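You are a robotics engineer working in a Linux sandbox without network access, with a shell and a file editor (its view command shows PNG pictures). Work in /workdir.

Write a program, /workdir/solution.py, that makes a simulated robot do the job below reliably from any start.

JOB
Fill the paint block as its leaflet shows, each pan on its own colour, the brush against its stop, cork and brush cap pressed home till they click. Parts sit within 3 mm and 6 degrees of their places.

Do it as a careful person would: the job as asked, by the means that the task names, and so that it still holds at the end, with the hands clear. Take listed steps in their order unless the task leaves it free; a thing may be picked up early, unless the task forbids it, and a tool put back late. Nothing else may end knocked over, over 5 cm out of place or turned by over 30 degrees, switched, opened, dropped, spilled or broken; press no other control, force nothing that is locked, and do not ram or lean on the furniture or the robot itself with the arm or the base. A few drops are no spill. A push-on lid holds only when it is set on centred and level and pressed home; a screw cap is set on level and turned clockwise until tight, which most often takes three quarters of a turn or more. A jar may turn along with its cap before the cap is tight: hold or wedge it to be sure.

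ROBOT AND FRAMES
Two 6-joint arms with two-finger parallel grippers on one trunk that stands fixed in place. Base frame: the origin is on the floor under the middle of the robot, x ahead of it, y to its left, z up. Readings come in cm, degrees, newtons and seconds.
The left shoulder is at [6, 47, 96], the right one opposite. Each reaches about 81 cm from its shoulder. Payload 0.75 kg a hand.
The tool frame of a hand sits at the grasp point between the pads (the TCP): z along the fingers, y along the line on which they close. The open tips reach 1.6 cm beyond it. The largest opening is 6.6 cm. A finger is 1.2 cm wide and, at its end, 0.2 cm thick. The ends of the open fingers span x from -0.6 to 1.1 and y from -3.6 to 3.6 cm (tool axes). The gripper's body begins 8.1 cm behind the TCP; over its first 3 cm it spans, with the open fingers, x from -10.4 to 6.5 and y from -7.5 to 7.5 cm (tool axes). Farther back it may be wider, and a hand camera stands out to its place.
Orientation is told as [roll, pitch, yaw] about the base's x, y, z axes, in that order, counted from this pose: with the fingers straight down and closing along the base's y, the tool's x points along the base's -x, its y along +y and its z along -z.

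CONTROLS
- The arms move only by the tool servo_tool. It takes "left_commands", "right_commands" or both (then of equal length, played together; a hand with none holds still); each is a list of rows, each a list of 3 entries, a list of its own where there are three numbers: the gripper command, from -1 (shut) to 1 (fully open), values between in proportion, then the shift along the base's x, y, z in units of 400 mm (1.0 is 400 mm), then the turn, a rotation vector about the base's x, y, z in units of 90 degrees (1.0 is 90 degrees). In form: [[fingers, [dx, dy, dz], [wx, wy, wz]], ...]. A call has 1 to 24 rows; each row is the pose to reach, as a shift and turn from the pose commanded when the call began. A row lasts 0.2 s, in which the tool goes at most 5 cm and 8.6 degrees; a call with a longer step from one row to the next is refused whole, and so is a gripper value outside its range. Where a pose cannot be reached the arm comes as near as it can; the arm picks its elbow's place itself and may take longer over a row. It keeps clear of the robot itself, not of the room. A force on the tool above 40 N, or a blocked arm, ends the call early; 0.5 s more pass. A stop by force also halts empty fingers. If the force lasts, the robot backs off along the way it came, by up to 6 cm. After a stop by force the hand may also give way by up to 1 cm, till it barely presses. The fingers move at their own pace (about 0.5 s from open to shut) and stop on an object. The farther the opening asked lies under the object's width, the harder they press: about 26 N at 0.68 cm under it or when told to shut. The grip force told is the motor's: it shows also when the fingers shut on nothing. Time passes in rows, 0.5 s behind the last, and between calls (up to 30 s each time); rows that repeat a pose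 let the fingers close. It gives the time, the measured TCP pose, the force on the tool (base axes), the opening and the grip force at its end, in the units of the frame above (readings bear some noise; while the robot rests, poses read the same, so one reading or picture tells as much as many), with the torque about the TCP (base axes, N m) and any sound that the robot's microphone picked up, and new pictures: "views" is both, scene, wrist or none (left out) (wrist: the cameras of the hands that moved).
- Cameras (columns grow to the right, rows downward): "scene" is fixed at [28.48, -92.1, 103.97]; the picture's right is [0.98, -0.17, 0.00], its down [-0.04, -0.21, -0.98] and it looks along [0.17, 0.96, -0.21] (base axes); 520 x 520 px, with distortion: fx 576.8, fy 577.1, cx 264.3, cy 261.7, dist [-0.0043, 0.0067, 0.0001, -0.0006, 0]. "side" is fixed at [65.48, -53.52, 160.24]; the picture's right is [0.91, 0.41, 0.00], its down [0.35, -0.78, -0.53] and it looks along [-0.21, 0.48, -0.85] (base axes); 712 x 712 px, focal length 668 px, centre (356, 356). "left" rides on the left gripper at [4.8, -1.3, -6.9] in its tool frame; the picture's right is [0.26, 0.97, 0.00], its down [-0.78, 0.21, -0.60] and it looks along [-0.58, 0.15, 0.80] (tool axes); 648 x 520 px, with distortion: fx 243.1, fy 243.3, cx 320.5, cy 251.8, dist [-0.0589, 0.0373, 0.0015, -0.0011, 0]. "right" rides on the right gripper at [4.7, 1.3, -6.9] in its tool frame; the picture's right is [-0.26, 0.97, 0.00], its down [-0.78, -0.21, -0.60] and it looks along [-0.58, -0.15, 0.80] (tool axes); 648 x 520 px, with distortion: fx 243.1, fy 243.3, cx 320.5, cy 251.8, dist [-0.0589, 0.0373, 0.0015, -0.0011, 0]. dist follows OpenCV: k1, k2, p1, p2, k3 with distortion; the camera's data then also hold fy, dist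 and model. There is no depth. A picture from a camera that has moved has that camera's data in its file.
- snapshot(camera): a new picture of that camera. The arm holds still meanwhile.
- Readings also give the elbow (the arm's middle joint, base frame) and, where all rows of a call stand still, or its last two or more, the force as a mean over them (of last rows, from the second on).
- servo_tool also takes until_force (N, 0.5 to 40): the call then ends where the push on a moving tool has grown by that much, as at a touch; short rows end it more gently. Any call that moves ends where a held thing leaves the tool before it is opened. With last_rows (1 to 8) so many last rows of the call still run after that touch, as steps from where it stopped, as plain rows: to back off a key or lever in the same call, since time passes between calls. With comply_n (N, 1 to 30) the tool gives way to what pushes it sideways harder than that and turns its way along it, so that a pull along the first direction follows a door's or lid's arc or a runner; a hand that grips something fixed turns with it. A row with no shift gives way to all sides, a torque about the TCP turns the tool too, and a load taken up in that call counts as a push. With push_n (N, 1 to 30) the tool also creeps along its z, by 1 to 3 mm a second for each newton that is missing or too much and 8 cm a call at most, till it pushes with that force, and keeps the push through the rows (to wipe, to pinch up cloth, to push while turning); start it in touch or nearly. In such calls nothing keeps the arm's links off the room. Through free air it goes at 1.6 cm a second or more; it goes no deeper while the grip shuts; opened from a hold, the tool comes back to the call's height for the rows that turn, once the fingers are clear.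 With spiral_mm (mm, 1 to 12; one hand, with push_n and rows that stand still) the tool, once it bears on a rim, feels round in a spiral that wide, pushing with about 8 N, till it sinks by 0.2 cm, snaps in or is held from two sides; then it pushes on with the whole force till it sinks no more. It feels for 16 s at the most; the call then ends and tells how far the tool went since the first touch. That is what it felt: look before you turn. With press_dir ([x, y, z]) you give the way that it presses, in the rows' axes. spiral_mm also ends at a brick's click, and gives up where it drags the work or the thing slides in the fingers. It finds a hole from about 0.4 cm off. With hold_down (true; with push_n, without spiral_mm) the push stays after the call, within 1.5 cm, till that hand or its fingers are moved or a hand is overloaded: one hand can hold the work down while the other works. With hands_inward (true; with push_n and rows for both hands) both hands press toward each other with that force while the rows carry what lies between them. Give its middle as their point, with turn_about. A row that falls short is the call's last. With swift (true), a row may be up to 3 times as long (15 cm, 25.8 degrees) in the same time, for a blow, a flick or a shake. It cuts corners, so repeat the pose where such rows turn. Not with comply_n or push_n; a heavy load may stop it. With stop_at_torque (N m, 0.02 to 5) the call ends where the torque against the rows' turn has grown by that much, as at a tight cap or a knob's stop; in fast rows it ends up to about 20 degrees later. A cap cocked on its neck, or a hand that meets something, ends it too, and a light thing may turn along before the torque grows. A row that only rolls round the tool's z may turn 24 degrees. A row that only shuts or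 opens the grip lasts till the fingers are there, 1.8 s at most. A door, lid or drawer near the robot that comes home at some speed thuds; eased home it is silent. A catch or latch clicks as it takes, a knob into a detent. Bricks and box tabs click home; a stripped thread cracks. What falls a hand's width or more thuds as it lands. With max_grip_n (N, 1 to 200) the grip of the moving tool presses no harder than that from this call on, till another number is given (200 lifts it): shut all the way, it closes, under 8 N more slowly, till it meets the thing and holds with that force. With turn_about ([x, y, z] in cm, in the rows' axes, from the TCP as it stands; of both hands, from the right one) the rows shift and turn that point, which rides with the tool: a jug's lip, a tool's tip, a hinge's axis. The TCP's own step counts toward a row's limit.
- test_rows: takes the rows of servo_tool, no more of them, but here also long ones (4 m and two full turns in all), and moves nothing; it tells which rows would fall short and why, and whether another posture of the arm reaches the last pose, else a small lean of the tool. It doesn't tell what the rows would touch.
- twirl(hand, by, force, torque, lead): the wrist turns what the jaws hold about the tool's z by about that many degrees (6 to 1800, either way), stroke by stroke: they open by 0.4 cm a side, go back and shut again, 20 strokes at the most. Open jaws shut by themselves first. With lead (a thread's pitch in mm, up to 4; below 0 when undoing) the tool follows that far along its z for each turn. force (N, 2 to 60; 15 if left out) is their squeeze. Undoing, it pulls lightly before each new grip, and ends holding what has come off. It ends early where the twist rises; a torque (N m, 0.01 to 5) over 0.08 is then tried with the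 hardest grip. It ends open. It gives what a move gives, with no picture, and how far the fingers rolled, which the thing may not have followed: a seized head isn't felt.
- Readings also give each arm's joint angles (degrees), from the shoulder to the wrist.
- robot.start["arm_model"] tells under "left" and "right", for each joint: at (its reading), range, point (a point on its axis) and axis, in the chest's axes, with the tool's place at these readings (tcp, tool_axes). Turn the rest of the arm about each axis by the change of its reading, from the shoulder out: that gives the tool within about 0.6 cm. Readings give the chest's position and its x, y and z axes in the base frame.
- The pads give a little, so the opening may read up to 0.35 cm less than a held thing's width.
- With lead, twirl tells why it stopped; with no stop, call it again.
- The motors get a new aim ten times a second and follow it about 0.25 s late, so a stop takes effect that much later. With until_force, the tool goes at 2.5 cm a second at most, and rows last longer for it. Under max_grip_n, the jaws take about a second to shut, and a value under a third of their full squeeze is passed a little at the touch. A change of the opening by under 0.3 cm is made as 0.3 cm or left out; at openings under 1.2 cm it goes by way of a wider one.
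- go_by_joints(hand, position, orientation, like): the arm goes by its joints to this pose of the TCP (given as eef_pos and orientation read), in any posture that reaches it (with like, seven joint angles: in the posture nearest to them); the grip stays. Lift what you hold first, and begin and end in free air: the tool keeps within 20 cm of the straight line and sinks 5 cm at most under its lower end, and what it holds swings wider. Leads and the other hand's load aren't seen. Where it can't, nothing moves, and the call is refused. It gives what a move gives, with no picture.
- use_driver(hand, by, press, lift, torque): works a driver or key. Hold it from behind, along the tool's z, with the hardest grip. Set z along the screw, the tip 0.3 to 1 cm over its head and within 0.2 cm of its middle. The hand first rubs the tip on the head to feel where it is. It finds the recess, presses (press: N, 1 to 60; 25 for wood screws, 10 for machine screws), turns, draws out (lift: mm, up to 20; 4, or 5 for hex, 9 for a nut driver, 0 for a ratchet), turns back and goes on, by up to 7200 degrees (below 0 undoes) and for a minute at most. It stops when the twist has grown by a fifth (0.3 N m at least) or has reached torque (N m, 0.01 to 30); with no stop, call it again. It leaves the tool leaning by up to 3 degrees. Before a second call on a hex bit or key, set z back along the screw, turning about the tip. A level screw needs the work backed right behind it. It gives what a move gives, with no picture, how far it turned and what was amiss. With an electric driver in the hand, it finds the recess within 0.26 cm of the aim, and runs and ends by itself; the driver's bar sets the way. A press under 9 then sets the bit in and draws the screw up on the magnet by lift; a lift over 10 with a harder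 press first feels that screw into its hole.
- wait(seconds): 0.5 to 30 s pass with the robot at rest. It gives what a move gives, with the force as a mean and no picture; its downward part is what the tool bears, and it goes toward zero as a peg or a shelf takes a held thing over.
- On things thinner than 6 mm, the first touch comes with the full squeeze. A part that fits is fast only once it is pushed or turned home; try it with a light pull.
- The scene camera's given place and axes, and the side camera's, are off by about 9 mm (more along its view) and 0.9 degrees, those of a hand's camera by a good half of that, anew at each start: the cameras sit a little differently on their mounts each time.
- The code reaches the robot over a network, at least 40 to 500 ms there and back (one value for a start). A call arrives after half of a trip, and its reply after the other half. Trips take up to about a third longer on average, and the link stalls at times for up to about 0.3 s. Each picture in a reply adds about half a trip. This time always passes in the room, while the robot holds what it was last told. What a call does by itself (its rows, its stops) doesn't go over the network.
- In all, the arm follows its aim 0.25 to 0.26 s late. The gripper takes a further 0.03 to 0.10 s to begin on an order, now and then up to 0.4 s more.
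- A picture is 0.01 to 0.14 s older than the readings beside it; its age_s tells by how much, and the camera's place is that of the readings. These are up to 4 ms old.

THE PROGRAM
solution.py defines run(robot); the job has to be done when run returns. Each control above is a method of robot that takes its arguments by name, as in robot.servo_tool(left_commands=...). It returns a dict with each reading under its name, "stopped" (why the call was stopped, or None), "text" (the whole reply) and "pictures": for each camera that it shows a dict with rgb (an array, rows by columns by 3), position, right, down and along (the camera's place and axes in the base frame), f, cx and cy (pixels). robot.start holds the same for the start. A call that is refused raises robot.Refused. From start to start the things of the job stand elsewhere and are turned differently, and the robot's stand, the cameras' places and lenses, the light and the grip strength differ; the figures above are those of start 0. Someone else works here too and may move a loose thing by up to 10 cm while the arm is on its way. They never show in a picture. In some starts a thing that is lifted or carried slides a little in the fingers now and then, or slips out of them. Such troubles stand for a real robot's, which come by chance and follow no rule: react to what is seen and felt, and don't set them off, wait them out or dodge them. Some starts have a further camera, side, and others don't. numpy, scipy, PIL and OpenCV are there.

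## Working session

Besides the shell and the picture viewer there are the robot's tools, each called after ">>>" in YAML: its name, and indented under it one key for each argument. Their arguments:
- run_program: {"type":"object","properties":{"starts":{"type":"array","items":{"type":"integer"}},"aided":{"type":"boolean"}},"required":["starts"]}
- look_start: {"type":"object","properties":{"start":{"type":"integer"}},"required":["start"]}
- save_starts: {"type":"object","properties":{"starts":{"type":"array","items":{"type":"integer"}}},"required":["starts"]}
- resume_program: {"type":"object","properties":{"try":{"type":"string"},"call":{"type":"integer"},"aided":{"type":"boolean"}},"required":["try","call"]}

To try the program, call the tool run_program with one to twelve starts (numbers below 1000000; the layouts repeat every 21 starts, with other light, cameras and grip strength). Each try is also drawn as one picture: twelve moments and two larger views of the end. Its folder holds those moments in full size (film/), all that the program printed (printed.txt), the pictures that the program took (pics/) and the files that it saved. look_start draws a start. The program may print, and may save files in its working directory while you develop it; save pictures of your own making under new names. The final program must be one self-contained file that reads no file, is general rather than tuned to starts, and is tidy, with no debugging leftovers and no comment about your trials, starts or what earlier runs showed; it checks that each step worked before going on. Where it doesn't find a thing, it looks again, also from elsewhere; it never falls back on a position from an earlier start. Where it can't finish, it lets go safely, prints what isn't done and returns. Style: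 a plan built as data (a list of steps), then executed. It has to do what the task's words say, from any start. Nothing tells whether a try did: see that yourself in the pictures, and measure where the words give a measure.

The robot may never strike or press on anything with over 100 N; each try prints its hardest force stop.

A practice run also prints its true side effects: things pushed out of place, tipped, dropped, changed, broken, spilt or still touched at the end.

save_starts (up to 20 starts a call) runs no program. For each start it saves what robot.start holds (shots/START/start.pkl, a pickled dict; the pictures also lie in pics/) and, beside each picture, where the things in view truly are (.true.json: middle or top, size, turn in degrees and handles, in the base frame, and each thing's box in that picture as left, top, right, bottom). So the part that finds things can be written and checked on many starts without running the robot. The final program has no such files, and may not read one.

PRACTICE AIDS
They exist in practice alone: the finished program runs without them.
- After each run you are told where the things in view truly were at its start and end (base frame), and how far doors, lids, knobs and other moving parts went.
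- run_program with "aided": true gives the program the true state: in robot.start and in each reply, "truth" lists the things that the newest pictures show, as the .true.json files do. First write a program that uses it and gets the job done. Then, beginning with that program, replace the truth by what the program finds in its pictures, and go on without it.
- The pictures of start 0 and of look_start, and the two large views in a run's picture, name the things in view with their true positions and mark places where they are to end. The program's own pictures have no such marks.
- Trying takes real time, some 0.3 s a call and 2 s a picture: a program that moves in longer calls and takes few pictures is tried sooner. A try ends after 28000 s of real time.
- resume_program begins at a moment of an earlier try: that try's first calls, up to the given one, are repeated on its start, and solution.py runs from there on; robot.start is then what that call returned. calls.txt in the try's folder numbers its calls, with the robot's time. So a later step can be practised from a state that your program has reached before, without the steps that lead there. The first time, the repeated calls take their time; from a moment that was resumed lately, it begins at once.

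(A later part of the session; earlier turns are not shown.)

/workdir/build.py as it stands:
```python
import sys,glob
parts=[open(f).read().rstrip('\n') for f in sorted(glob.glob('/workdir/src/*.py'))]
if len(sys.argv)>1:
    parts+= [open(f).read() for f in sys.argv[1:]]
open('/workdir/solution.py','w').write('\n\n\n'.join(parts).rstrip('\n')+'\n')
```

View /workdir/a.png

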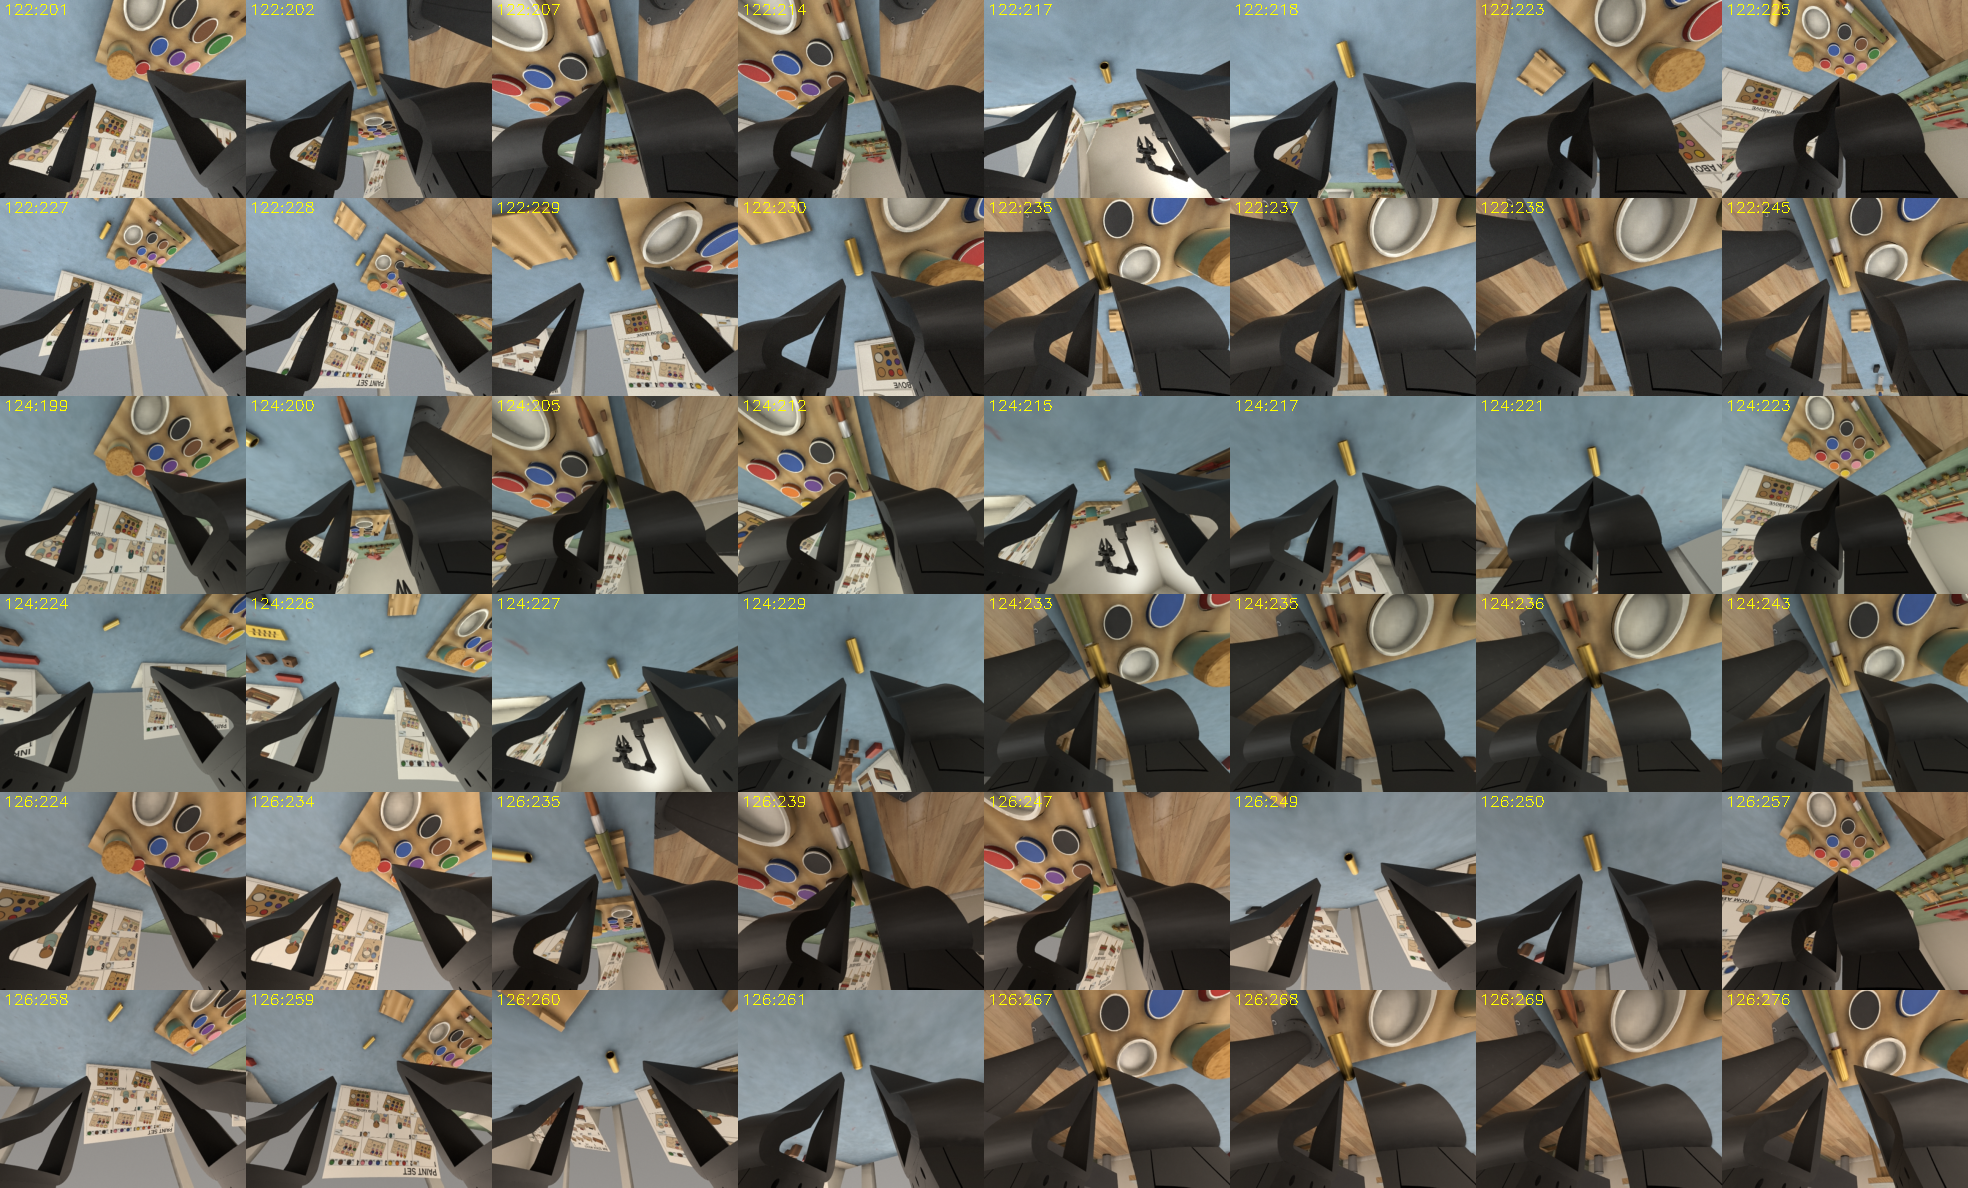

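```bash
cd /workdir && cat x_drop.py; cat x_cap.py
```

```text
# stress test: the fingers let go in mid-carry now and then
_rng=[];_dropped={}
_fo2=Arm.follow
def _dropper(arm,path,*a,**k):
    if not _rng:_rng.append(np.random.default_rng(int(abs(arm.robot.start['left_eef_pos'][0]*1000+arm.robot.start['right_eef_pos'][1]*77))+DROP_SEED))
    r=_rng[0]
    if arm.part and sys._getframe(1).f_code.co_name=='travel' and len(path)>8 and _dropped.get(arm.part,0)<1 and r.random()<DROP_P.get(arm.part,DROP_P['pan']):
        _dropped[arm.part]=1
        aims=arm.aims_for(path);n=int(r.integers(4,min(len(aims)-1,21)));batch=aims[:n+2];c=arm.commands(batch)
        for row in next(iter(c.values()))[n-1:]:row[0]=float(min((diameter(arm.part)+.5)/OPEN*2-1,1))
        arm.parked=False;arm.note(arm.robot.servo_tool(**c,views='none'),batch[-1])
        log('DROPPED',arm.part,'row',n,'of',len(aims),(arm.pose@arm.held)[:3,3]);print('(let go of',arm.part,')')
        _fo2(arm,[arm.joints],rest=3,free=False)
        raise Trouble('the held thing left the tool')
    return _fo2(arm,path,*a,**k)
Arm.follow=_dropper
DROP_SEED=0;DROP_P=dict(pan=.13,dish=.3,pot=.5,cork=.5,brush=.35,cap=.35)
PLAN[:]=[p for p in PLAN if not p[0].startswith(('seat the','cork')) or p[0]=='seat the dish']
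```

```bash
cd /workdir && sed -i 's/^DROP_SEED=0;/DROP_SEED=7;/; s/cap=.35)/cap=.7)/' x_drop.py && python build.py dev_log.py x_drop.py
```

```text
(no output)
```

>>> run_program:
  starts: [48,49,50,51,52,53,54,55,56,57]

```text
start 48: the program ran to its end; ended at 878 s after 318 calls; force stops 0; side effects: none; picture: runs/031_start48/film.png
truly, at the start (base frame, cm): paint block middle [57.5, -6.7, 75.3], turned -92.0 degrees; yellow paint pan middle [50.8, 16.2, 74.8], turned -64.0 degrees; orange paint pan middle [58.7, 23.4, 74.8], turned -120.0 degrees; red paint pan middle [45.3, 15.7, 74.8], turned -175.0 degrees; pink paint pan middle [60.4, 7.5, 74.8], turned -96.0 degrees; purple paint pan middle [45.7, 25.4, 74.8], turned -51.0 degrees; blue paint pan middle [63.7, 17.2, 74.8], turned -69.0 degrees; green paint pan middle [42.7, 5.8, 74.8], turned -99.0 degrees; brown paint pan middle [37.7, 16.4, 74.8], turned -75.0 degrees; black paint pan middle [53.0, 24.6, 74.8], turned -21.0 degrees; teal water pot middle [66.2, -36.7, 76.1], turned -1.0 degrees; white mixing dish middle [40.7, -10.6, 74.9], turned 5.0 degrees; pocket brush middle [41.0, -23.2, 75.2], turned 9.0 degrees; cork stopper middle [53.8, -24.4, 75.1], turned 29.0 degrees; brass brush cap middle [46.1, -33.2, 74.6], turned -140.0 degrees; brush rest middle [40.9, -21.7, 74.6], turned -81.0 degrees
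truly, at the end (base frame, cm): paint block middle [46.0, 1.8, 75.3], turned -94.0 degrees; yellow paint pan middle [51.9, 8.7, 75.7], turned -69.0 degrees; orange paint pan middle [51.7, 4.3, 75.7], turned 161.0 degrees; red paint pan middle [51.5, -0.2, 75.7], turned -175.0 degrees; pink paint pan middle [47.6, 9.0, 75.7], turned -103.0 degrees; purple paint pan middle [47.3, 4.6, 75.7], turned -73.0 degrees; blue paint pan middle [47.0, 0.2, 75.7], turned -88.0 degrees; green paint pan middle [43.2, 9.3, 75.7], turned -95.0 degrees; brown paint pan middle [42.9, 4.9, 75.7], turned -80.0 degrees; black paint pan middle [42.6, 0.5, 75.7], turned -88.0 degrees; teal water pot middle [50.5, -5.1, 77.0], turned 35.0 degrees; white mixing dish middle [44.0, -4.6, 75.8], turned -4.0 degrees; pocket brush middle [39.3, 2.5, 76.2], turned -4.0 degrees; cork stopper middle [50.5, -5.1, 79.3], turned 48.0 degrees; brass brush cap middle [38.9, -2.3, 76.2], turned 176.0 degrees; iris leaf quill middle [28.2, 44.3, 75.2], turned 0.0 degrees
(let go of green )
draw the block near: the held thing left the tool
(let go of blue )
seat the blue pan: the held thing left the tool
(let go of pot )
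seat the pot: the held thing left the tool
(let go of cork )
cork the pot: the held thing left the tool
(let go of brush )
lay the brush against its stop: the held thing left the tool
lead the cap over the bristles: the right arm stopped: stopped in row 6 (right hand): the held thing left the tool; the commanded pose is now the measured one
(let go of cap )
lead the cap over the bristles: the held thing left the tool
the paint block is filled

start 49: the program ran to its end; ended at 768 s after 298 calls; force stops 0; side effects: none; picture: runs/031_start49/film.png
truly, at the start (base frame, cm): paint block middle [58.7, -8.3, 75.3], turned -88.0 degrees; yellow paint pan middle [54.1, 14.6, 74.8], turned 52.0 degrees; orange paint pan middle [64.5, 18.4, 74.8], turned -153.0 degrees; red paint pan middle [38.7, 7.5, 74.8], turned -99.0 degrees; pink paint pan middle [58.3, 7.7, 74.8], turned -97.0 degrees; purple paint pan middle [42.4, 25.3, 74.8], turned -36.0 degrees; blue paint pan middle [65.3, 12.3, 74.8], turned -145.0 degrees; green paint pan middle [49.3, 5.9, 74.8], turned 170.0 degrees; brown paint pan middle [41.3, 15.2, 74.8], turned 133.0 degrees; black paint pan middle [46.7, 17.2, 74.8], turned -108.0 degrees; teal water pot middle [45.3, -16.0, 76.1], turned -71.0 degrees; white mixing dish middle [42.2, -4.2, 74.9], turned 63.0 degrees; pocket brush middle [41.1, -26.3, 75.2], turned 16.0 degrees; cork stopper middle [53.8, -42.1, 75.1], turned 69.0 degrees; brass brush cap middle [52.4, -29.2, 74.6], turned -10.0 degrees; brush rest middle [40.7, -24.9, 74.6], turned -74.0 degrees
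truly, at the end (base frame, cm): paint block middle [46.0, 1.2, 75.3], turned -91.0 degrees; yellow paint pan middle [51.8, 8.3, 75.7], turned 66.0 degrees; orange paint pan middle [51.7, 4.0, 75.7], turned -170.0 degrees; red paint pan middle [51.6, -0.5, 75.7], turned -65.0 degrees; pink paint pan middle [47.4, 8.4, 75.7], turned -105.0 degrees; purple paint pan middle [47.3, 4.0, 75.7], turned -32.0 degrees; blue paint pan middle [47.2, -0.5, 75.7], turned -164.0 degrees; green paint pan middle [42.9, 8.5, 75.7], turned 166.0 degrees; brown paint pan middle [42.9, 4.0, 75.7], turned 125.0 degrees; black paint pan middle [42.8, -0.3, 75.7], turned -125.0 degrees; teal water pot middle [50.9, -5.5, 77.0], turned -67.0 degrees; white mixing dish middle [44.3, -5.4, 75.8], turned 71.0 degrees; pocket brush middle [39.3, 1.5, 76.2], turned -1.0 degrees; cork stopper middle [50.9, -5.5, 79.3], turned 100.0 degrees; brass brush cap middle [39.2, -3.3, 76.2], turned 178.0 degrees; iris leaf quill middle [28.2, 44.4, 75.2], turned 0.0 degrees
(let go of blue )
seat the blue pan: the held thing left the tool
(let go of dish )
seat the dish: the held thing left the tool
(let go of cork )
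cork the pot: the held thing left the tool
(let go of brush )
lay the brush against its stop: the held thing left the tool
the paint block is filled

start 50: the program ran to its end; ended at 1245 s after 399 calls; force stops 0; side effects: none; picture: runs/031_start50/film.png
truly, at the start (base frame, cm): paint block middle [58.5, -10.2, 75.3], turned -84.0 degrees; yellow paint pan middle [48.1, 16.0, 74.8], turned -96.0 degrees; orange paint pan middle [65.9, 22.9, 74.8], turned 114.0 degrees; red paint pan middle [41.2, 6.1, 74.8], turned -13.0 degrees; pink paint pan middle [64.6, 5.5, 74.8], turned -111.0 degrees; purple paint pan middle [42.5, 24.6, 74.8], turned -145.0 degrees; blue paint pan middle [62.7, 16.0, 74.8], turned -95.0 degrees; green paint pan middle [54.9, 7.1, 74.8], turned 83.0 degrees; brown paint pan middle [40.6, 16.4, 74.8], turned -75.0 degrees; black paint pan middle [57.6, 22.4, 74.8], turned -109.0 degrees; teal water pot middle [57.6, -32.7, 76.1], turned -96.0 degrees; white mixing dish middle [41.5, -1.3, 74.9], turned 10.0 degrees; pocket brush middle [45.1, -16.2, 75.2], turned 6.0 degrees; cork stopper middle [64.8, -39.9, 75.1], turned -114.0 degrees; brass brush cap middle [44.5, -30.6, 74.6], turned 0.0 degrees; brush rest middle [45.0, -14.7, 74.6], turned -84.0 degrees
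truly, at the end (base frame, cm): paint block middle [45.7, 3.1, 75.3], turned -86.0 degrees; yellow paint pan middle [50.7, 10.7, 75.7], turned -70.0 degrees; orange paint pan middle [51.1, 6.3, 75.7], turned 93.0 degrees; red paint pan middle [51.4, 2.0, 75.7], turned -10.0 degrees; pink paint pan middle [46.4, 10.4, 75.7], turned -108.0 degrees; purple paint pan middle [46.7, 5.9, 75.7], turned -159.0 degrees; blue paint pan middle [47.0, 1.7, 75.7], turned -115.0 degrees; green paint pan middle [42.0, 10.1, 75.7], turned 74.0 degrees; brown paint pan middle [42.3, 5.7, 75.7], turned -84.0 degrees; black paint pan middle [42.6, 1.3, 75.7], turned -125.0 degrees; teal water pot middle [51.2, -3.2, 77.0], turned -62.0 degrees; white mixing dish middle [44.6, -3.6, 75.8], turned -16.0 degrees; pocket brush middle [39.1, 3.0, 76.2], turned 5.0 degrees; cork stopper middle [51.2, -3.2, 79.3], turned -78.0 degrees; brass brush cap middle [42.8, -9.0, 74.6], turned -130.0 degrees; iris leaf quill middle [28.2, 44.3, 75.2], turned 0.0 degrees
(let go of dish )
draw the block near: the held thing left the tool
(let go of blue )
seat the blue pan: the held thing left the tool
(let go of pot )
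seat the pot: the held thing left the tool
(let go of cap )
lead the cap over the bristles: the held thing left the tool
lead the cap over the bristles: the right arm stopped: stopped in row 18 (right hand): the held thing left the tool; the commanded pose is now the measured one
lead the cap over the bristles: the cap can't be taken in a way that serves
lead the cap over the bristles: the cap can't be taken in a way that serves
lead the cap over the bristles: the cap can't be taken in a way that serves
lead the cap over the bristles: the cap can't be taken in a way that serves
not done: lead the cap over the bristles; not in place: cap

start 51: the program ran to its end; ended at 713 s after 266 calls; force stops 0; side effects: none; picture: runs/031_start51/film.png
truly, at the start (base frame, cm): paint block middle [55.3, -6.7, 75.3], turned -84.0 degrees; yellow paint pan middle [45.7, 15.7, 74.8], turned -101.0 degrees; orange paint pan middle [63.1, 20.5, 74.8], turned -41.0 degrees; red paint pan middle [39.5, 7.5, 74.8], turned -23.0 degrees; pink paint pan middle [57.4, 9.5, 74.8], turned 32.0 degrees; purple paint pan middle [39.7, 24.7, 74.8], turned -23.0 degrees; blue paint pan middle [54.4, 17.1, 74.8], turned -139.0 degrees; green paint pan middle [51.4, 10.7, 74.8], turned -115.0 degrees; brown paint pan middle [44.8, 10.4, 74.8], turned 117.0 degrees; black paint pan middle [46.2, 25.8, 74.8], turned -114.0 degrees; teal water pot middle [46.3, -37.0, 76.1], turned 27.0 degrees; white mixing dish middle [40.9, -15.0, 74.9], turned -83.0 degrees; pocket brush middle [42.3, -25.3, 75.2], turned -28.0 degrees; cork stopper middle [57.3, -27.7, 75.1], turned 106.0 degrees; brass brush cap middle [63.7, -25.9, 74.6], turned -136.0 degrees; brush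 rest middle [43.1, -24.0, 74.6], turned -118.0 degrees
truly, at the end (base frame, cm): paint block middle [45.9, -4.4, 75.3], turned -84.0 degrees; yellow paint pan middle [50.7, 3.3, 75.7], turned -107.0 degrees; orange paint pan middle [51.2, -1.0, 75.7], turned -62.0 degrees; red paint pan middle [51.6, -5.5, 75.7], turned -38.0 degrees; pink paint pan middle [46.4, 2.9, 75.7], turned 11.0 degrees; purple paint pan middle [46.9, -1.5, 75.7], turned -20.0 degrees; blue paint pan middle [47.3, -5.9, 75.7], turned -149.0 degrees; green paint pan middle [42.0, 2.5, 75.7], turned -126.0 degrees; brown paint pan middle [42.5, -1.9, 75.7], turned 106.0 degrees; black paint pan middle [42.9, -6.3, 75.7], turned -91.0 degrees; teal water pot middle [51.6, -10.5, 77.0], turned 57.0 degrees; white mixing dish middle [45.0, -11.2, 75.8], turned -130.0 degrees; pocket brush middle [39.3, -4.8, 76.2], turned 6.0 degrees; cork stopper middle [51.6, -10.5, 79.3], turned 122.0 degrees; brass brush cap middle [41.6, -10.0, 76.2], turned 172.0 degrees; iris leaf quill middle [28.2, 44.3, 75.2], turned 0.0 degrees
(let go of pink )
seat the pink pan: the held thing left the tool
(let go of green )
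seat the green pan: the held thing left the tool
(let go of dish )
seat the dish: the held thing left the tool
(let go of cork )
cork the pot: the held thing left the tool
(let go of cap )
lead the cap over the bristles: the held thing left the tool
lead the cap over the bristles: the cap is out of reach
lead the cap over the bristles: the cap is out of reach
BUG ValueError('expected a matrix (2-D array), got a 1 array')
look over the table again: expected a matrix (2-D array), got a 1 array
lead the cap over the bristles: the cap is out of reach
lead the cap over the bristles: the cap is out of reach
lead the cap over the bristles: the cap is out of reach
not done: lead the cap over the bristles; not in place: cap

start 52: the program ran to its end; ended at 712 s after 238 calls; force stops 0; side effects: none; picture: runs/031_start52/film.png
truly, at the start (base frame, cm): paint block middle [56.2, -17.0, 75.3], turned -90.0 degrees; yellow paint pan middle [49.1, 1.8, 74.8], turned -93.0 degrees; orange paint pan middle [62.2, 8.1, 74.8], turned -170.0 degrees; red paint pan middle [41.8, -16.4, 74.8], turned -170.0 degrees; pink paint pan middle [62.4, -1.4, 74.8], turned -123.0 degrees; purple paint pan middle [47.8, 15.6, 74.8], turned -140.0 degrees; blue paint pan middle [55.2, 1.6, 74.8], turned -166.0 degrees; green paint pan middle [42.7, -6.2, 74.8], turned 37.0 degrees; brown paint pan middle [44.1, 8.9, 74.8], turned -115.0 degrees; black paint pan middle [56.3, 12.9, 74.8], turned -102.0 degrees; teal water pot middle [52.8, -34.1, 76.1], turned 2.0 degrees; white mixing dish middle [54.3, -42.0, 74.9], turned -128.0 degrees; pocket brush middle [42.2, -26.1, 75.2], turned 16.0 degrees; cork stopper middle [62.8, -32.0, 75.1], turned -25.0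 degrees; brass brush cap middle [51.9, -52.3, 74.6], turned 158.0 degrees; brush rest middle [41.9, -24.6, 74.6], turned -74.0 degrees
truly, at the end (base frame, cm): paint block middle [54.9, -17.0, 75.3], turned -91.0 degrees; yellow paint pan middle [60.6, -10.0, 75.7], turned -110.0 degrees; orange paint pan middle [60.5, -14.4, 75.7], turned 178.0 degrees; red paint pan middle [60.4, -18.8, 75.7], turned -163.0 degrees; pink paint pan middle [62.4, -1.4, 74.8], turned -123.0 degrees; purple paint pan middle [56.1, -14.2, 75.7], turned -136.0 degrees; blue paint pan middle [56.0, -18.7, 75.7], turned 164.0 degrees; green paint pan middle [46.9, -35.1, 74.8], turned 6.0 degrees; brown paint pan middle [44.4, 11.9, 74.8], turned -113.0 degrees; black paint pan middle [56.3, 12.9, 74.8], turned -102.0 degrees; teal water pot middle [52.8, -34.1, 76.1], turned 2.0 degrees; white mixing dish middle [54.3, -42.0, 74.9], turned -128.0 degrees; pocket brush middle [42.2, -26.1, 75.2], turned 17.0 degrees; cork stopper middle [62.8, -32.0, 75.1], turned -25.0 degrees; brass brush cap middle [51.9, -52.3, 74.6], turned 158.0 degrees; iris leaf quill middle [28.2, 34.3, 75.2], turned 0.0 degrees
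look over the table: the block has moved
draw the block near: the pink is out of reach
(let go of orange )
seat the orange pan: the held thing left the tool
(let go of yellow )
seat the yellow pan: the held thing left the tool
(let go of blue )
seat the blue pan: the held thing left the tool
seat the pink pan: the pink is out of reach
seat the pink pan: the pink is out of reach
seat the pink pan: the pink is out of reach
seat the pink pan: the pink is out of reach
seat the pink pan: the pink is out of reach
seat the pink pan: the pink is out of reach
not done: seat the pink pan; not in place: pink, black, brown, green, dish, pot, cork, brush, cap

start 53: the program ran to its end; ended at 867 s after 287 calls; force stops 0; side effects: none; picture: runs/031_start53/film.png
truly, at the start (base frame, cm): paint block middle [51.1, -7.2, 75.3], turned 21.0 degrees; yellow paint pan middle [53.6, 16.4, 74.8], turned -119.0 degrees; orange paint pan middle [58.2, 26.7, 74.8], turned -150.0 degrees; red paint pan middle [39.5, 12.3, 74.8], turned 46.0 degrees; pink paint pan middle [59.9, 7.6, 74.8], turned 107.0 degrees; purple paint pan middle [40.2, 26.3, 74.8], turned 133.0 degrees; blue paint pan middle [65.0, 12.4, 74.8], turned 109.0 degrees; green paint pan middle [54.0, 10.1, 74.8], turned -67.0 degrees; brown paint pan middle [48.6, 9.8, 74.8], turned -80.0 degrees; black paint pan middle [41.2, 20.5, 74.8], turned 64.0 degrees; teal water pot middle [61.2, -24.3, 76.1], turned -149.0 degrees; white mixing dish middle [60.4, -40.5, 74.9], turned 69.0 degrees; pocket brush middle [44.4, -26.7, 75.2], turned 20.0 degrees; cork stopper middle [41.8, -43.1, 75.1], turned 150.0 degrees; brass brush cap middle [52.1, -34.3, 74.6], turned -51.0 degrees; brush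 rest middle [43.9, -25.2, 74.6], turned -70.0 degrees
truly, at the end (base frame, cm): paint block middle [45.4, -1.7, 75.3], turned -79.0 degrees; yellow paint pan middle [49.4, 6.5, 75.7], turned -129.0 degrees; orange paint pan middle [50.3, 2.1, 75.7], turned -111.0 degrees; red paint pan middle [51.1, -2.2, 75.7], turned 30.0 degrees; pink paint pan middle [45.2, 5.6, 75.7], turned 96.0 degrees; purple paint pan middle [46.0, 1.4, 75.7], turned 155.0 degrees; blue paint pan middle [46.9, -3.0, 75.7], turned 85.0 degrees; green paint pan middle [40.8, 4.8, 75.7], turned -100.0 degrees; brown paint pan middle [41.7, 0.5, 75.7], turned -82.0 degrees; black paint pan middle [42.6, -3.8, 75.7], turned 55.0 degrees; teal water pot middle [51.5, -7.3, 77.0], turned -144.0 degrees; white mixing dish middle [45.0, -8.5, 75.8], turned 111.0 degrees; pocket brush middle [38.7, -2.7, 76.2], turned 11.0 degrees; cork stopper middle [51.5, -7.3, 79.3], turned -174.0 degrees; brass brush cap middle [39.6, -7.4, 76.2], turned 11.0 degrees; flax quill middle [32.2, 44.3, 75.2], turned 180.0 degrees
draw the block near: the block has moved
(let go of pink )
seat the pink pan: the held thing left the tool
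(let go of dish )
seat the dish: the held thing left the tool
(let go of pot )
seat the pot: the held thing left the tool
(let go of cap )
lead the cap over the bristles: the held thing left the tool
the paint block is filled

start 54: the program ran to its end; ended at 812 s after 300 calls; force stops 0; side effects: none; picture: runs/031_start54/film.png
truly, at the start (base frame, cm): paint block middle [56.7, 0.1, 75.3], turned -90.0 degrees; yellow paint pan middle [50.6, 25.8, 74.8], turned -169.0 degrees; orange paint pan middle [57.3, 33.7, 74.8], turned -60.0 degrees; red paint pan middle [41.8, 8.6, 74.8], turned -165.0 degrees; pink paint pan middle [56.2, 17.5, 74.8], turned 133.0 degrees; purple paint pan middle [40.0, 30.4, 74.8], turned 152.0 degrees; blue paint pan middle [60.9, 23.0, 74.8], turned 152.0 degrees; green paint pan middle [47.6, 15.4, 74.8], turned 125.0 degrees; brown paint pan middle [42.7, 21.0, 74.8], turned -148.0 degrees; black paint pan middle [47.0, 32.3, 74.8], turned 158.0 degrees; teal water pot middle [48.1, -32.3, 76.1], turned -158.0 degrees; white mixing dish middle [39.0, -4.0, 74.9], turned 52.0 degrees; pocket brush middle [41.4, -19.8, 75.2], turned -21.0 degrees; cork stopper middle [59.9, -17.7, 75.1], turned 147.0 degrees; brass brush cap middle [50.4, -23.9, 74.6], turned -159.0 degrees; brush rest middle [42.0, -18.4, 74.6], turned -111.0 degrees
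truly, at the end (base frame, cm): paint block middle [46.0, 2.0, 75.3], turned -89.0 degrees; yellow paint pan middle [51.5, 9.3, 75.7], turned 177.0 degrees; orange paint pan middle [51.6, 4.9, 75.7], turned -88.0 degrees; red paint pan middle [51.6, 0.5, 75.7], turned -174.0 degrees; pink paint pan middle [47.1, 9.2, 75.7], turned 121.0 degrees; purple paint pan middle [47.2, 4.8, 75.7], turned 131.0 degrees; blue paint pan middle [47.3, 0.4, 75.7], turned 126.0 degrees; green paint pan middle [42.7, 9.1, 75.7], turned 126.0 degrees; brown paint pan middle [42.8, 4.7, 75.7], turned -162.0 degrees; black paint pan middle [42.9, 0.4, 75.7], turned 126.0 degrees; teal water pot middle [51.2, -4.6, 77.0], turned -20.0 degrees; white mixing dish middle [44.5, -4.7, 75.8], turned 62.0 degrees; pocket brush middle [39.3, 2.2, 76.2], turned 0.0 degrees; cork stopper middle [51.2, -4.6, 79.3], turned 164.0 degrees; brass brush cap middle [39.3, -2.6, 76.2], turned 0.0 degrees; iris leaf quill middle [28.2, 54.3, 75.2], turned 0.0 degrees
(let go of dish )
draw the block near: the held thing left the tool
(let go of red )
seat the red pan: the held thing left the tool
(let go of purple )
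seat the purple pan: the held thing left the tool
(let go of pot )
seat the pot: the held thing left the tool
(let go of cork )
cork the pot: the held thing left the tool
(let go of cap )
lead the cap over the bristles: the held thing left the tool
the paint block is filled

start 55: the program ran to its end; ended at 665 s after 257 calls; force stops 0; side effects: none; picture: runs/031_start55/film.png
truly, at the start (base frame, cm): paint block middle [56.7, -9.1, 75.3], turned -84.0 degrees; yellow paint pan middle [56.7, 19.9, 74.8], turned -18.0 degrees; orange paint pan middle [64.0, 25.3, 74.8], turned 149.0 degrees; red paint pan middle [44.2, 10.6, 74.8], turned -19.0 degrees; pink paint pan middle [64.4, 12.4, 74.8], turned 113.0 degrees; purple paint pan middle [43.6, 21.2, 74.8], turned 70.0 degrees; blue paint pan middle [44.0, 4.0, 74.8], turned -153.0 degrees; green paint pan middle [52.2, 12.5, 74.8], turned -60.0 degrees; brown paint pan middle [49.5, 7.2, 74.8], turned 88.0 degrees; black paint pan middle [50.4, 21.6, 74.8], turned -114.0 degrees; teal water pot middle [41.2, -14.9, 76.1], turned -54.0 degrees; white mixing dish middle [60.4, -27.6, 74.9], turned -2.0 degrees; pocket brush middle [42.8, -30.1, 75.2], turned 20.0 degrees; cork stopper middle [73.6, -33.4, 75.1], turned -50.0 degrees; brass brush cap middle [53.5, -24.8, 74.6], turned -15.0 degrees; brush rest middle [42.4, -28.7, 74.6], turned -70.0 degrees
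truly, at the end (base frame, cm): paint block middle [46.1, -2.7, 75.3], turned -85.0 degrees; yellow paint pan middle [50.9, 5.0, 75.7], turned -32.0 degrees; orange paint pan middle [51.4, 0.5, 75.7], turned 105.0 degrees; red paint pan middle [51.7, -3.9, 75.7], turned -32.0 degrees; pink paint pan middle [46.6, 4.5, 75.7], turned 97.0 degrees; purple paint pan middle [47.0, 0.1, 75.7], turned 55.0 degrees; blue paint pan middle [47.4, -4.2, 75.7], turned -135.0 degrees; green paint pan middle [42.3, 4.2, 75.7], turned -73.0 degrees; brown paint pan middle [42.7, -0.2, 75.7], turned 89.0 degrees; black paint pan middle [43.0, -4.6, 75.7], turned -139.0 degrees; teal water pot middle [51.6, -8.9, 77.0], turned -63.0 degrees; white mixing dish middle [45.1, -9.5, 75.8], turned 52.0 degrees; pocket brush middle [39.4, -3.0, 76.2], turned -175.0 degrees; cork stopper middle [51.6, -8.9, 79.3], turned -52.0 degrees; brass brush cap middle [39.9, -7.8, 76.2], turned 5.0 degrees; flax quill middle [32.2, 44.4, 75.2], turned 180.0 degrees
(let go of blue )
draw the block near: the held thing left the tool
(let go of cap )
lead the cap over the bristles: the held thing left the tool
the paint block is filled

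start 56: the program ran to its end; ended at 603 s after 230 calls; force stops 0; side effects: none; picture: runs/031_start56/film.png
truly, at the start (base frame, cm): paint block middle [55.7, -4.3, 75.3], turned 177.0 degrees; yellow paint pan middle [54.4, 23.8, 74.8], turned 176.0 degrees; orange paint pan middle [66.9, 29.9, 74.8], turned 163.0 degrees; red paint pan middle [42.8, 9.3, 74.8], turned -153.0 degrees; pink paint pan middle [65.9, 13.4, 74.8], turned -66.0 degrees; purple paint pan middle [43.2, 25.2, 74.8], turned -35.0 degrees; blue paint pan middle [57.1, 18.4, 74.8], turned 159.0 degrees; green paint pan middle [48.9, 10.4, 74.8], turned 164.0 degrees; brown paint pan middle [44.7, 17.8, 74.8], turned -77.0 degrees; black paint pan middle [63.0, 21.0, 74.8], turned 44.0 degrees; teal water pot middle [56.2, -36.4, 76.1], turned 64.0 degrees; white mixing dish middle [37.9, -10.8, 74.9], turned 44.0 degrees; pocket brush middle [56.7, -23.0, 75.2], turned -35.0 degrees; cork stopper middle [40.3, -2.7, 75.1], turned -35.0 degrees; brass brush cap middle [40.9, -21.0, 74.6], turned -171.0 degrees; pine needle quill middle [35.8, 49.3, 75.2], turned 0.0 degrees
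truly, at the end (base frame, cm): paint block middle [46.0, 1.2, 75.3], turned -103.0 degrees; yellow paint pan middle [53.0, 6.9, 75.7], turned 151.0 degrees; orange paint pan middle [52.0, 2.6, 75.7], turned 124.0 degrees; red paint pan middle [51.0, -1.6, 75.7], turned -154.0 degrees; pink paint pan middle [48.7, 7.9, 75.7], turned -79.0 degrees; purple paint pan middle [47.7, 3.7, 75.7], turned -52.0 degrees; blue paint pan middle [46.7, -0.6, 75.7], turned 139.0 degrees; green paint pan middle [44.4, 9.0, 75.7], turned 150.0 degrees; brown paint pan middle [43.4, 4.7, 75.7], turned -89.0 degrees; black paint pan middle [42.4, 0.4, 75.7], turned 17.0 degrees; teal water pot middle [49.4, -6.3, 77.0], turned 85.0 degrees; white mixing dish middle [42.9, -4.9, 75.8], turned 44.0 degrees; pocket brush middle [50.7, -10.1, 76.2], turned 152.0 degrees; cork stopper middle [49.4, -6.3, 79.3], turned -43.0 degrees; brass brush cap middle [40.9, -21.0, 74.6], turned -171.0 degrees; flax quill middle [32.2, 49.3, 75.2], turned 180.0 degrees
(let go of dish )
seat the dish: the held thing left the tool
(let go of brush )
lay the brush against its stop: the held thing left the tool
lay the brush against its stop: the brush is out of reach
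lay the brush against its stop: the brush is out of reach
lay the brush against its stop: the brush is out of reach
lay the brush against its stop: the brush is out of reach
lay the brush against its stop: the brush is out of reach
not done: lay the brush against its stop; not in place: brush, cap

start 57: the program ran to its end; ended at 873 s after 351 calls; force stops 0; side effects: none; picture: runs/031_start57/film.png
truly, at the start (base frame, cm): paint block middle [58.3, -8.7, 75.3], turned -95.0 degrees; yellow paint pan middle [44.9, 3.0, 74.8], turned -64.0 degrees; orange paint pan middle [50.6, 15.7, 74.8], turned 92.0 degrees; red paint pan middle [44.2, 19.0, 74.8], turned 67.0 degrees; pink paint pan middle [64.9, 6.2, 74.8], turned -125.0 degrees; purple paint pan middle [39.3, 12.7, 74.8], turned -171.0 degrees; blue paint pan middle [57.9, 7.3, 74.8], turned -73.0 degrees; green paint pan middle [51.0, 6.7, 74.8], turned -81.0 degrees; brown paint pan middle [55.7, 19.4, 74.8], turned -86.0 degrees; black paint pan middle [61.2, 24.4, 74.8], turned -28.0 degrees; teal water pot middle [59.4, -32.6, 76.1], turned -70.0 degrees; white mixing dish middle [44.4, -3.9, 74.9], turned -54.0 degrees; pocket brush middle [40.1, -24.3, 75.2], turned 11.0 degrees; cork stopper middle [53.1, -24.0, 75.1], turned 105.0 degrees; brass brush cap middle [46.3, -33.2, 74.6], turned -166.0 degrees; brush rest middle [39.9, -22.8, 74.6], turned -79.0 degrees
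truly, at the end (base frame, cm): paint block middle [46.2, 1.4, 75.3], turned -96.0 degrees; yellow paint pan middle [52.5, 8.0, 75.7], turned -65.0 degrees; orange paint pan middle [52.0, 3.6, 75.7], turned 84.0 degrees; red paint pan middle [51.5, -0.7, 75.7], turned 77.0 degrees; pink paint pan middle [48.1, 8.5, 75.7], turned -121.0 degrees; purple paint pan middle [47.6, 4.1, 75.7], turned -170.0 degrees; blue paint pan middle [47.1, -0.3, 75.7], turned -104.0 degrees; green paint pan middle [43.7, 8.9, 75.7], turned -95.0 degrees; brown paint pan middle [43.2, 4.5, 75.7], turned -104.0 degrees; black paint pan middle [42.8, 0.2, 75.7], turned -60.0 degrees; teal water pot middle [50.4, -5.7, 77.0], turned -42.0 degrees; white mixing dish middle [43.9, -5.0, 75.8], turned -45.0 degrees; pocket brush middle [39.5, 2.4, 76.2], turned 173.0 degrees; cork stopper middle [50.4, -5.7, 79.3], turned 122.0 degrees; brass brush cap middle [39.0, -2.4, 76.2], turned 173.0 degrees; flax quill middle [32.2, 44.4, 75.2], turned 180.0 degrees
(let go of yellow )
draw the block near: the held thing left the tool
(let go of purple )
seat the purple pan: the held thing left the tool
(let go of pink )
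seat the pink pan: the held thing left the tool
(let go of brown )
seat the brown pan: the held thing left the tool
(let go of green )
seat the green pan: the held thing left the tool
(let go of pot )
seat the pot: the held thing left the tool
(let go of brush )
lay the brush against its stop: the held thing left the tool
(let go of cap )
lead the cap over the bristles: the held thing left the tool
the paint block is filled
```

```bash
cd /workdir; head -60 runs/031_start52/dev.txt | cut -c1-330; cat t11.py | head -50
```

```text
[0] == look over the table t 1
[10]    block left 0.10/0.15 453 [ 0.43 -1.2  -0.2   0.37 -3.2   8.7 ]
[10]    block left 0.12/0.18 392 [-1.27  1.11  0.38  1.38  5.46  6.78]
[10]    block left 0.10/0.17 433 [ 2.07 -0.62  0.19 -0.82  2.59  5.78]
[10]    block left 0.13/0.19 399 [-0.36  0.99 -0.69  4.9   1.56 -9.64]
[10]    block left 0.29/0.29 45 [-1.24 -0.39  0.53 -5.42  5.15  7.15]
[10]    block left 0.19/0.25 108 [-1.56 -1.34  0.73  4.4  -0.61  7.93]
[10]    block left 0.18/0.22 111 [-0.35 -0.2  -0.17 -1.9  -3.79 -0.07]
[10]    block left 0.24/0.32 102 [-0.88  1.53 -0.38 -0.64  0.12  8.77]
[10]    block left 0.55/0.60 141 [-0.82 -0.7  -0.45  6.22 -6.71  6.84]
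[10]    block left 0.40/0.53 234 [ 0.41  0.22 -2.05 -1.33  0.69  0.  ]
[10]    block left 0.93/0.96 231 [ 0.5  -1.18  0.27 -4.09  5.16 -2.77]
[10]    block left 0.45/0.53 177 [-2.03  1.    1.14 -4.77  6.64 -3.77]
[10]    block left 0.25/0.37 156 [  0.31  -2.12  -1.44  -4.98   7.25 -10.96]
[10]    block left 0.31/0.39 140 [ 0.19  0.79 -0.9   1.16  3.06 -5.07]
[10]    block left 1.00/1.00 92 [ 0.56 -1.46 -0.18 -4.29  5.44 -3.17]
[10]    block left 0.28/0.42 144 [  0.61  -0.4   -0.26  -2.27   7.04 -11.35]
[10]    block right 0.41/0.46 173 [ 0.37 -0.94 -0.15  4.26  8.12  5.37]
[10]    block right 0.62/0.65 112 [ 2.11  1.74  0.36 -2.74  1.33 -0.57]
[10]    block right 0.92/0.93 153 [ 1.61  2.21 -1.5  -3.68  0.85 -1.25]
[10]    block right 0.38/0.50 226 [ 1.24  3.94 -1.84 -2.14  2.41  0.26]
[10]    block right 0.45/0.49 171 [-1.13  0.67  0.22 -5.57 -4.37 -9.41]
[10]    block right 0.42/0.53 218 [-2.32 -1.49  2.02 -3.77  7.93 -5.43]
[10]    block right 0.97/0.97 240 [ 1.68  1.5  -1.6  -4.67  0.6  -7.7 ]
[10]    block right 0.48/0.53 161 [-1.78 -0.97 -0.02 -4.82 -0.55 -8.09]
[10]    block right 0.22/0.32 429 [-0.72  0.47 -0.84 -1.29 -5.17 -2.68]
[10]    block right 0.27/0.40 392 [-0.69 -0.81 -0.2  -1.21 -3.32  1.08]
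[10]    block right 0.97/0.98 398 [-0.12  0.54  0.92 -4.45 -1.48 -2.79]
[10]    block right 0.36/0.44 420 [-0.91  2.29  1.   -4.58  4.37 -2.65]
[10]    block right 0.33/0.47 353 [-0.18  0.17 -1.02 -2.    3.06 -2.16]
[10]    block right 0.38/0.52 356 [-0.97 -1.23 -0.64 -0.98 -3.65  1.19]
[10]    block right 0.95/0.96 370 [-1.04  0.14  0.83 -3.73 -1.53 -2.23]
[10]    block right 0.44/0.61 388 [-1.98  1.87  0.99 -3.9   3.67 -2.15]
[18]    update refused [ 56.77 -16.46 -90.21]
[18] TROUBLE the block has moved ['act', 'look_over', 'learn_from']
[18] == make safe t 11
[19] == look over the table t 11
[28]    block left 0.10/0.17 457 [ 0.25 -0.94 -0.4  -0.23 -6.05  7.74]
[28]    block left 0.12/0.18 394 [-1.65  0.46  0.16 -2.07  2.18  9.4 ]
[28]    block left 0.11/0.17 443 [ 2.89 -0.45 -0.85  4.37  4.72 10.01]
[28]    block left 0.14/0.21 405 [-0.33  1.15 -0.95  5.55  0.42 -9.63]
[28]    block left 0.22/0.31 45 [-1.3  -0.48  0.42 -4.63  4.12  7.1 ]
[28]    block left 0.18/0.27 118 [-1.59 -0.98  0.84  2.04 -0.36  6.81]
[28]    block left 0.16/0.22 126 [ 0.32  0.13 -1.29  1.79 -1.7   1.59]
[28]    block left 0.22/0.30 90 [-1.68  1.64 -0.83  1.54 -1.33  1.49]
[28]    block left 0.50/0.60 199 [-0.21 -0.97 -0.7   4.08 -5.52  4.99]
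[28]    block left 0.67/0.71 211 [-0.54 -1.69  0.18 -4.11  5.61 -3.58]
[28]    block left 0.91/0.94 277 [ 1.01 -1.21  0.   -4.13  5.22 -3.39]
[28]    block left 0.40/0.56 262 [-0.13  1.12  0.6  -2.67  4.69 -2.97]
[28]    block left 0.40/0.48 100 [-0.56  0.14  1.53  1.05  1.8   0.31]
[28]    block left 0.50/0.53 76 [ 3.81 -2.54 -2.28 -4.08  5.57 -3.74]
[28]    block left 0.96/0.98 55 [ 0.68 -1.52 -0.5  -4.38  5.54 -3.81]
[28]    block left 0.48/0.51 89 [ 2.73 -0.2   0.35 -6.1  -3.1  -5.34]
[28]    block right 0.28/0.45 196 [-0.81 -3.33  2.01 -1.34 -1.28  2.6 ]
[28]    block right 0.28/0.41 200 [ 0.43 -1.76  1.22 -3.33  1.95  3.75]
[28]    block right 0.27/0.37 223 [-6.28 -3.71  3.09 -2.68 -0.24  1.06]
[28]    block right 0.33/0.45 190 [  0.42  -2.67   0.71 -12.84   1.93  -3.67]
[28]    block right 0.34/0.43 207 [-1.31  0.69  0.27  2.99  1.32 -2.32]
[28]    block right 0.28/0.41 275 [-1.44 -1.22  0.31  1.55 -2.73 -3.41]
[28]    block right 0.29/0.46 313 [ 2.91  1.56 -2.07  2.39 -5.88 -4.38]
from sv import *
import sys
start=pickle.load(open('runs/015_start7/log.pkl','rb'))[0]
class Sim(Job):
    def pick(s,arm,name,pose,hold):
        arm.hold=hold
        arm.part,arm.held=name,inv(hold);s.out.append(f"{name[:3]}{arm.side[0].upper()}{round(np.degrees(tilt(hold@frame(FINGERS_DOWN))))}");del s.loose[name]
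        for a in s.arms:a.parked=a is not arm
        return True
    def put_down(s,arm,spot):
        spot=list(spot)[0]
        assert way_to(arm,arm.part,spot,inv(arm.held),s.relief(),-.3)[1] is not None
        s.loose[arm.part]=spot;arm.part=None;s.out[-1]+=f">({spot[0,3]:.0f},{spot[1,3]:.0f})"
    def drag(s,goal):
        arm,hold,o,end=s.best_stroke(goal);s.survey.place=end;s.out.append(f"DRAG{arm.side[0].upper()}{round(np.degrees(tilt(hold@frame(FINGERS_DOWN))))}({end[0]:.0f},{end[1]:.0f},{np.degrees(end[2]):.0f})")
for i in map(int,sys.argv[1:]):
    T=truth_of(i)
    if i+21<40:T={**truth_of(i+21),**T}
    j=Sim(Fake(start));j.out=[];j.mouth_known=True;b=T['paint block'];j.survey=Survey(j.arms,[*b['centre'][:2],np.radians(b['yaw'])])
    for n,f in NAMES.items():
        if f in T:t=T[f];j.loose[n]=flat(*t['centre'][:2],74+LYING.get(n,[0])[0],np.radians(t.get('yaw',0)-(90 if n=='brush' else 0)))
    if 'brush' in j.loose and j.loose['brush'][1,0]>0:j.loose['brush']=j.loose['brush']@flat(0,0,0,np.pi)
    B=Bench.__new__(Bench);j.bench=B;B.front=35.5;l=T.get('paint set leaflet');x0=l['centre'][0]-9.65 if l else carry(j.block,BLOCK_BODY)[:,0].max()+2.5;y0=l['centre'][1] if l else b['centre'][1]
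    X,Y=MAP[...,0],MAP[...,1];B.leaflet=(np.maximum(X-x0,0)*2.3*(abs(Y-y0)<21)).astype(np.float32);r=T['brush rest']
    rest=relief_of([carry(flat(*r['centre'],np.radians(r['yaw'])),box_corners([-4,-2.6,0],[4,2.6,1]))])>0
    B.cloth=(X>35.5)&(Y>-54)&(Y<max(p[1,3] for p in j.loose.values())+4)&(B.leaflet==0)&~rest;B.clutter=~B.cloth&(X>37);t0=time.time();p0=j.survey.place*[1,1,57.3]
    try:
        j.draw_block_near();j.out.append('|')
        for n in PARTS:
            if n in j.loose:a=j.fetch(n);a.part=None;j.seated.add(n)
    except Trouble as e:j.out.append(f'TROUBLE {e}')
    print(i,p0.round(),' '.join(j.out),f'{time.time()-t0:.0f}s',flush=True)
```

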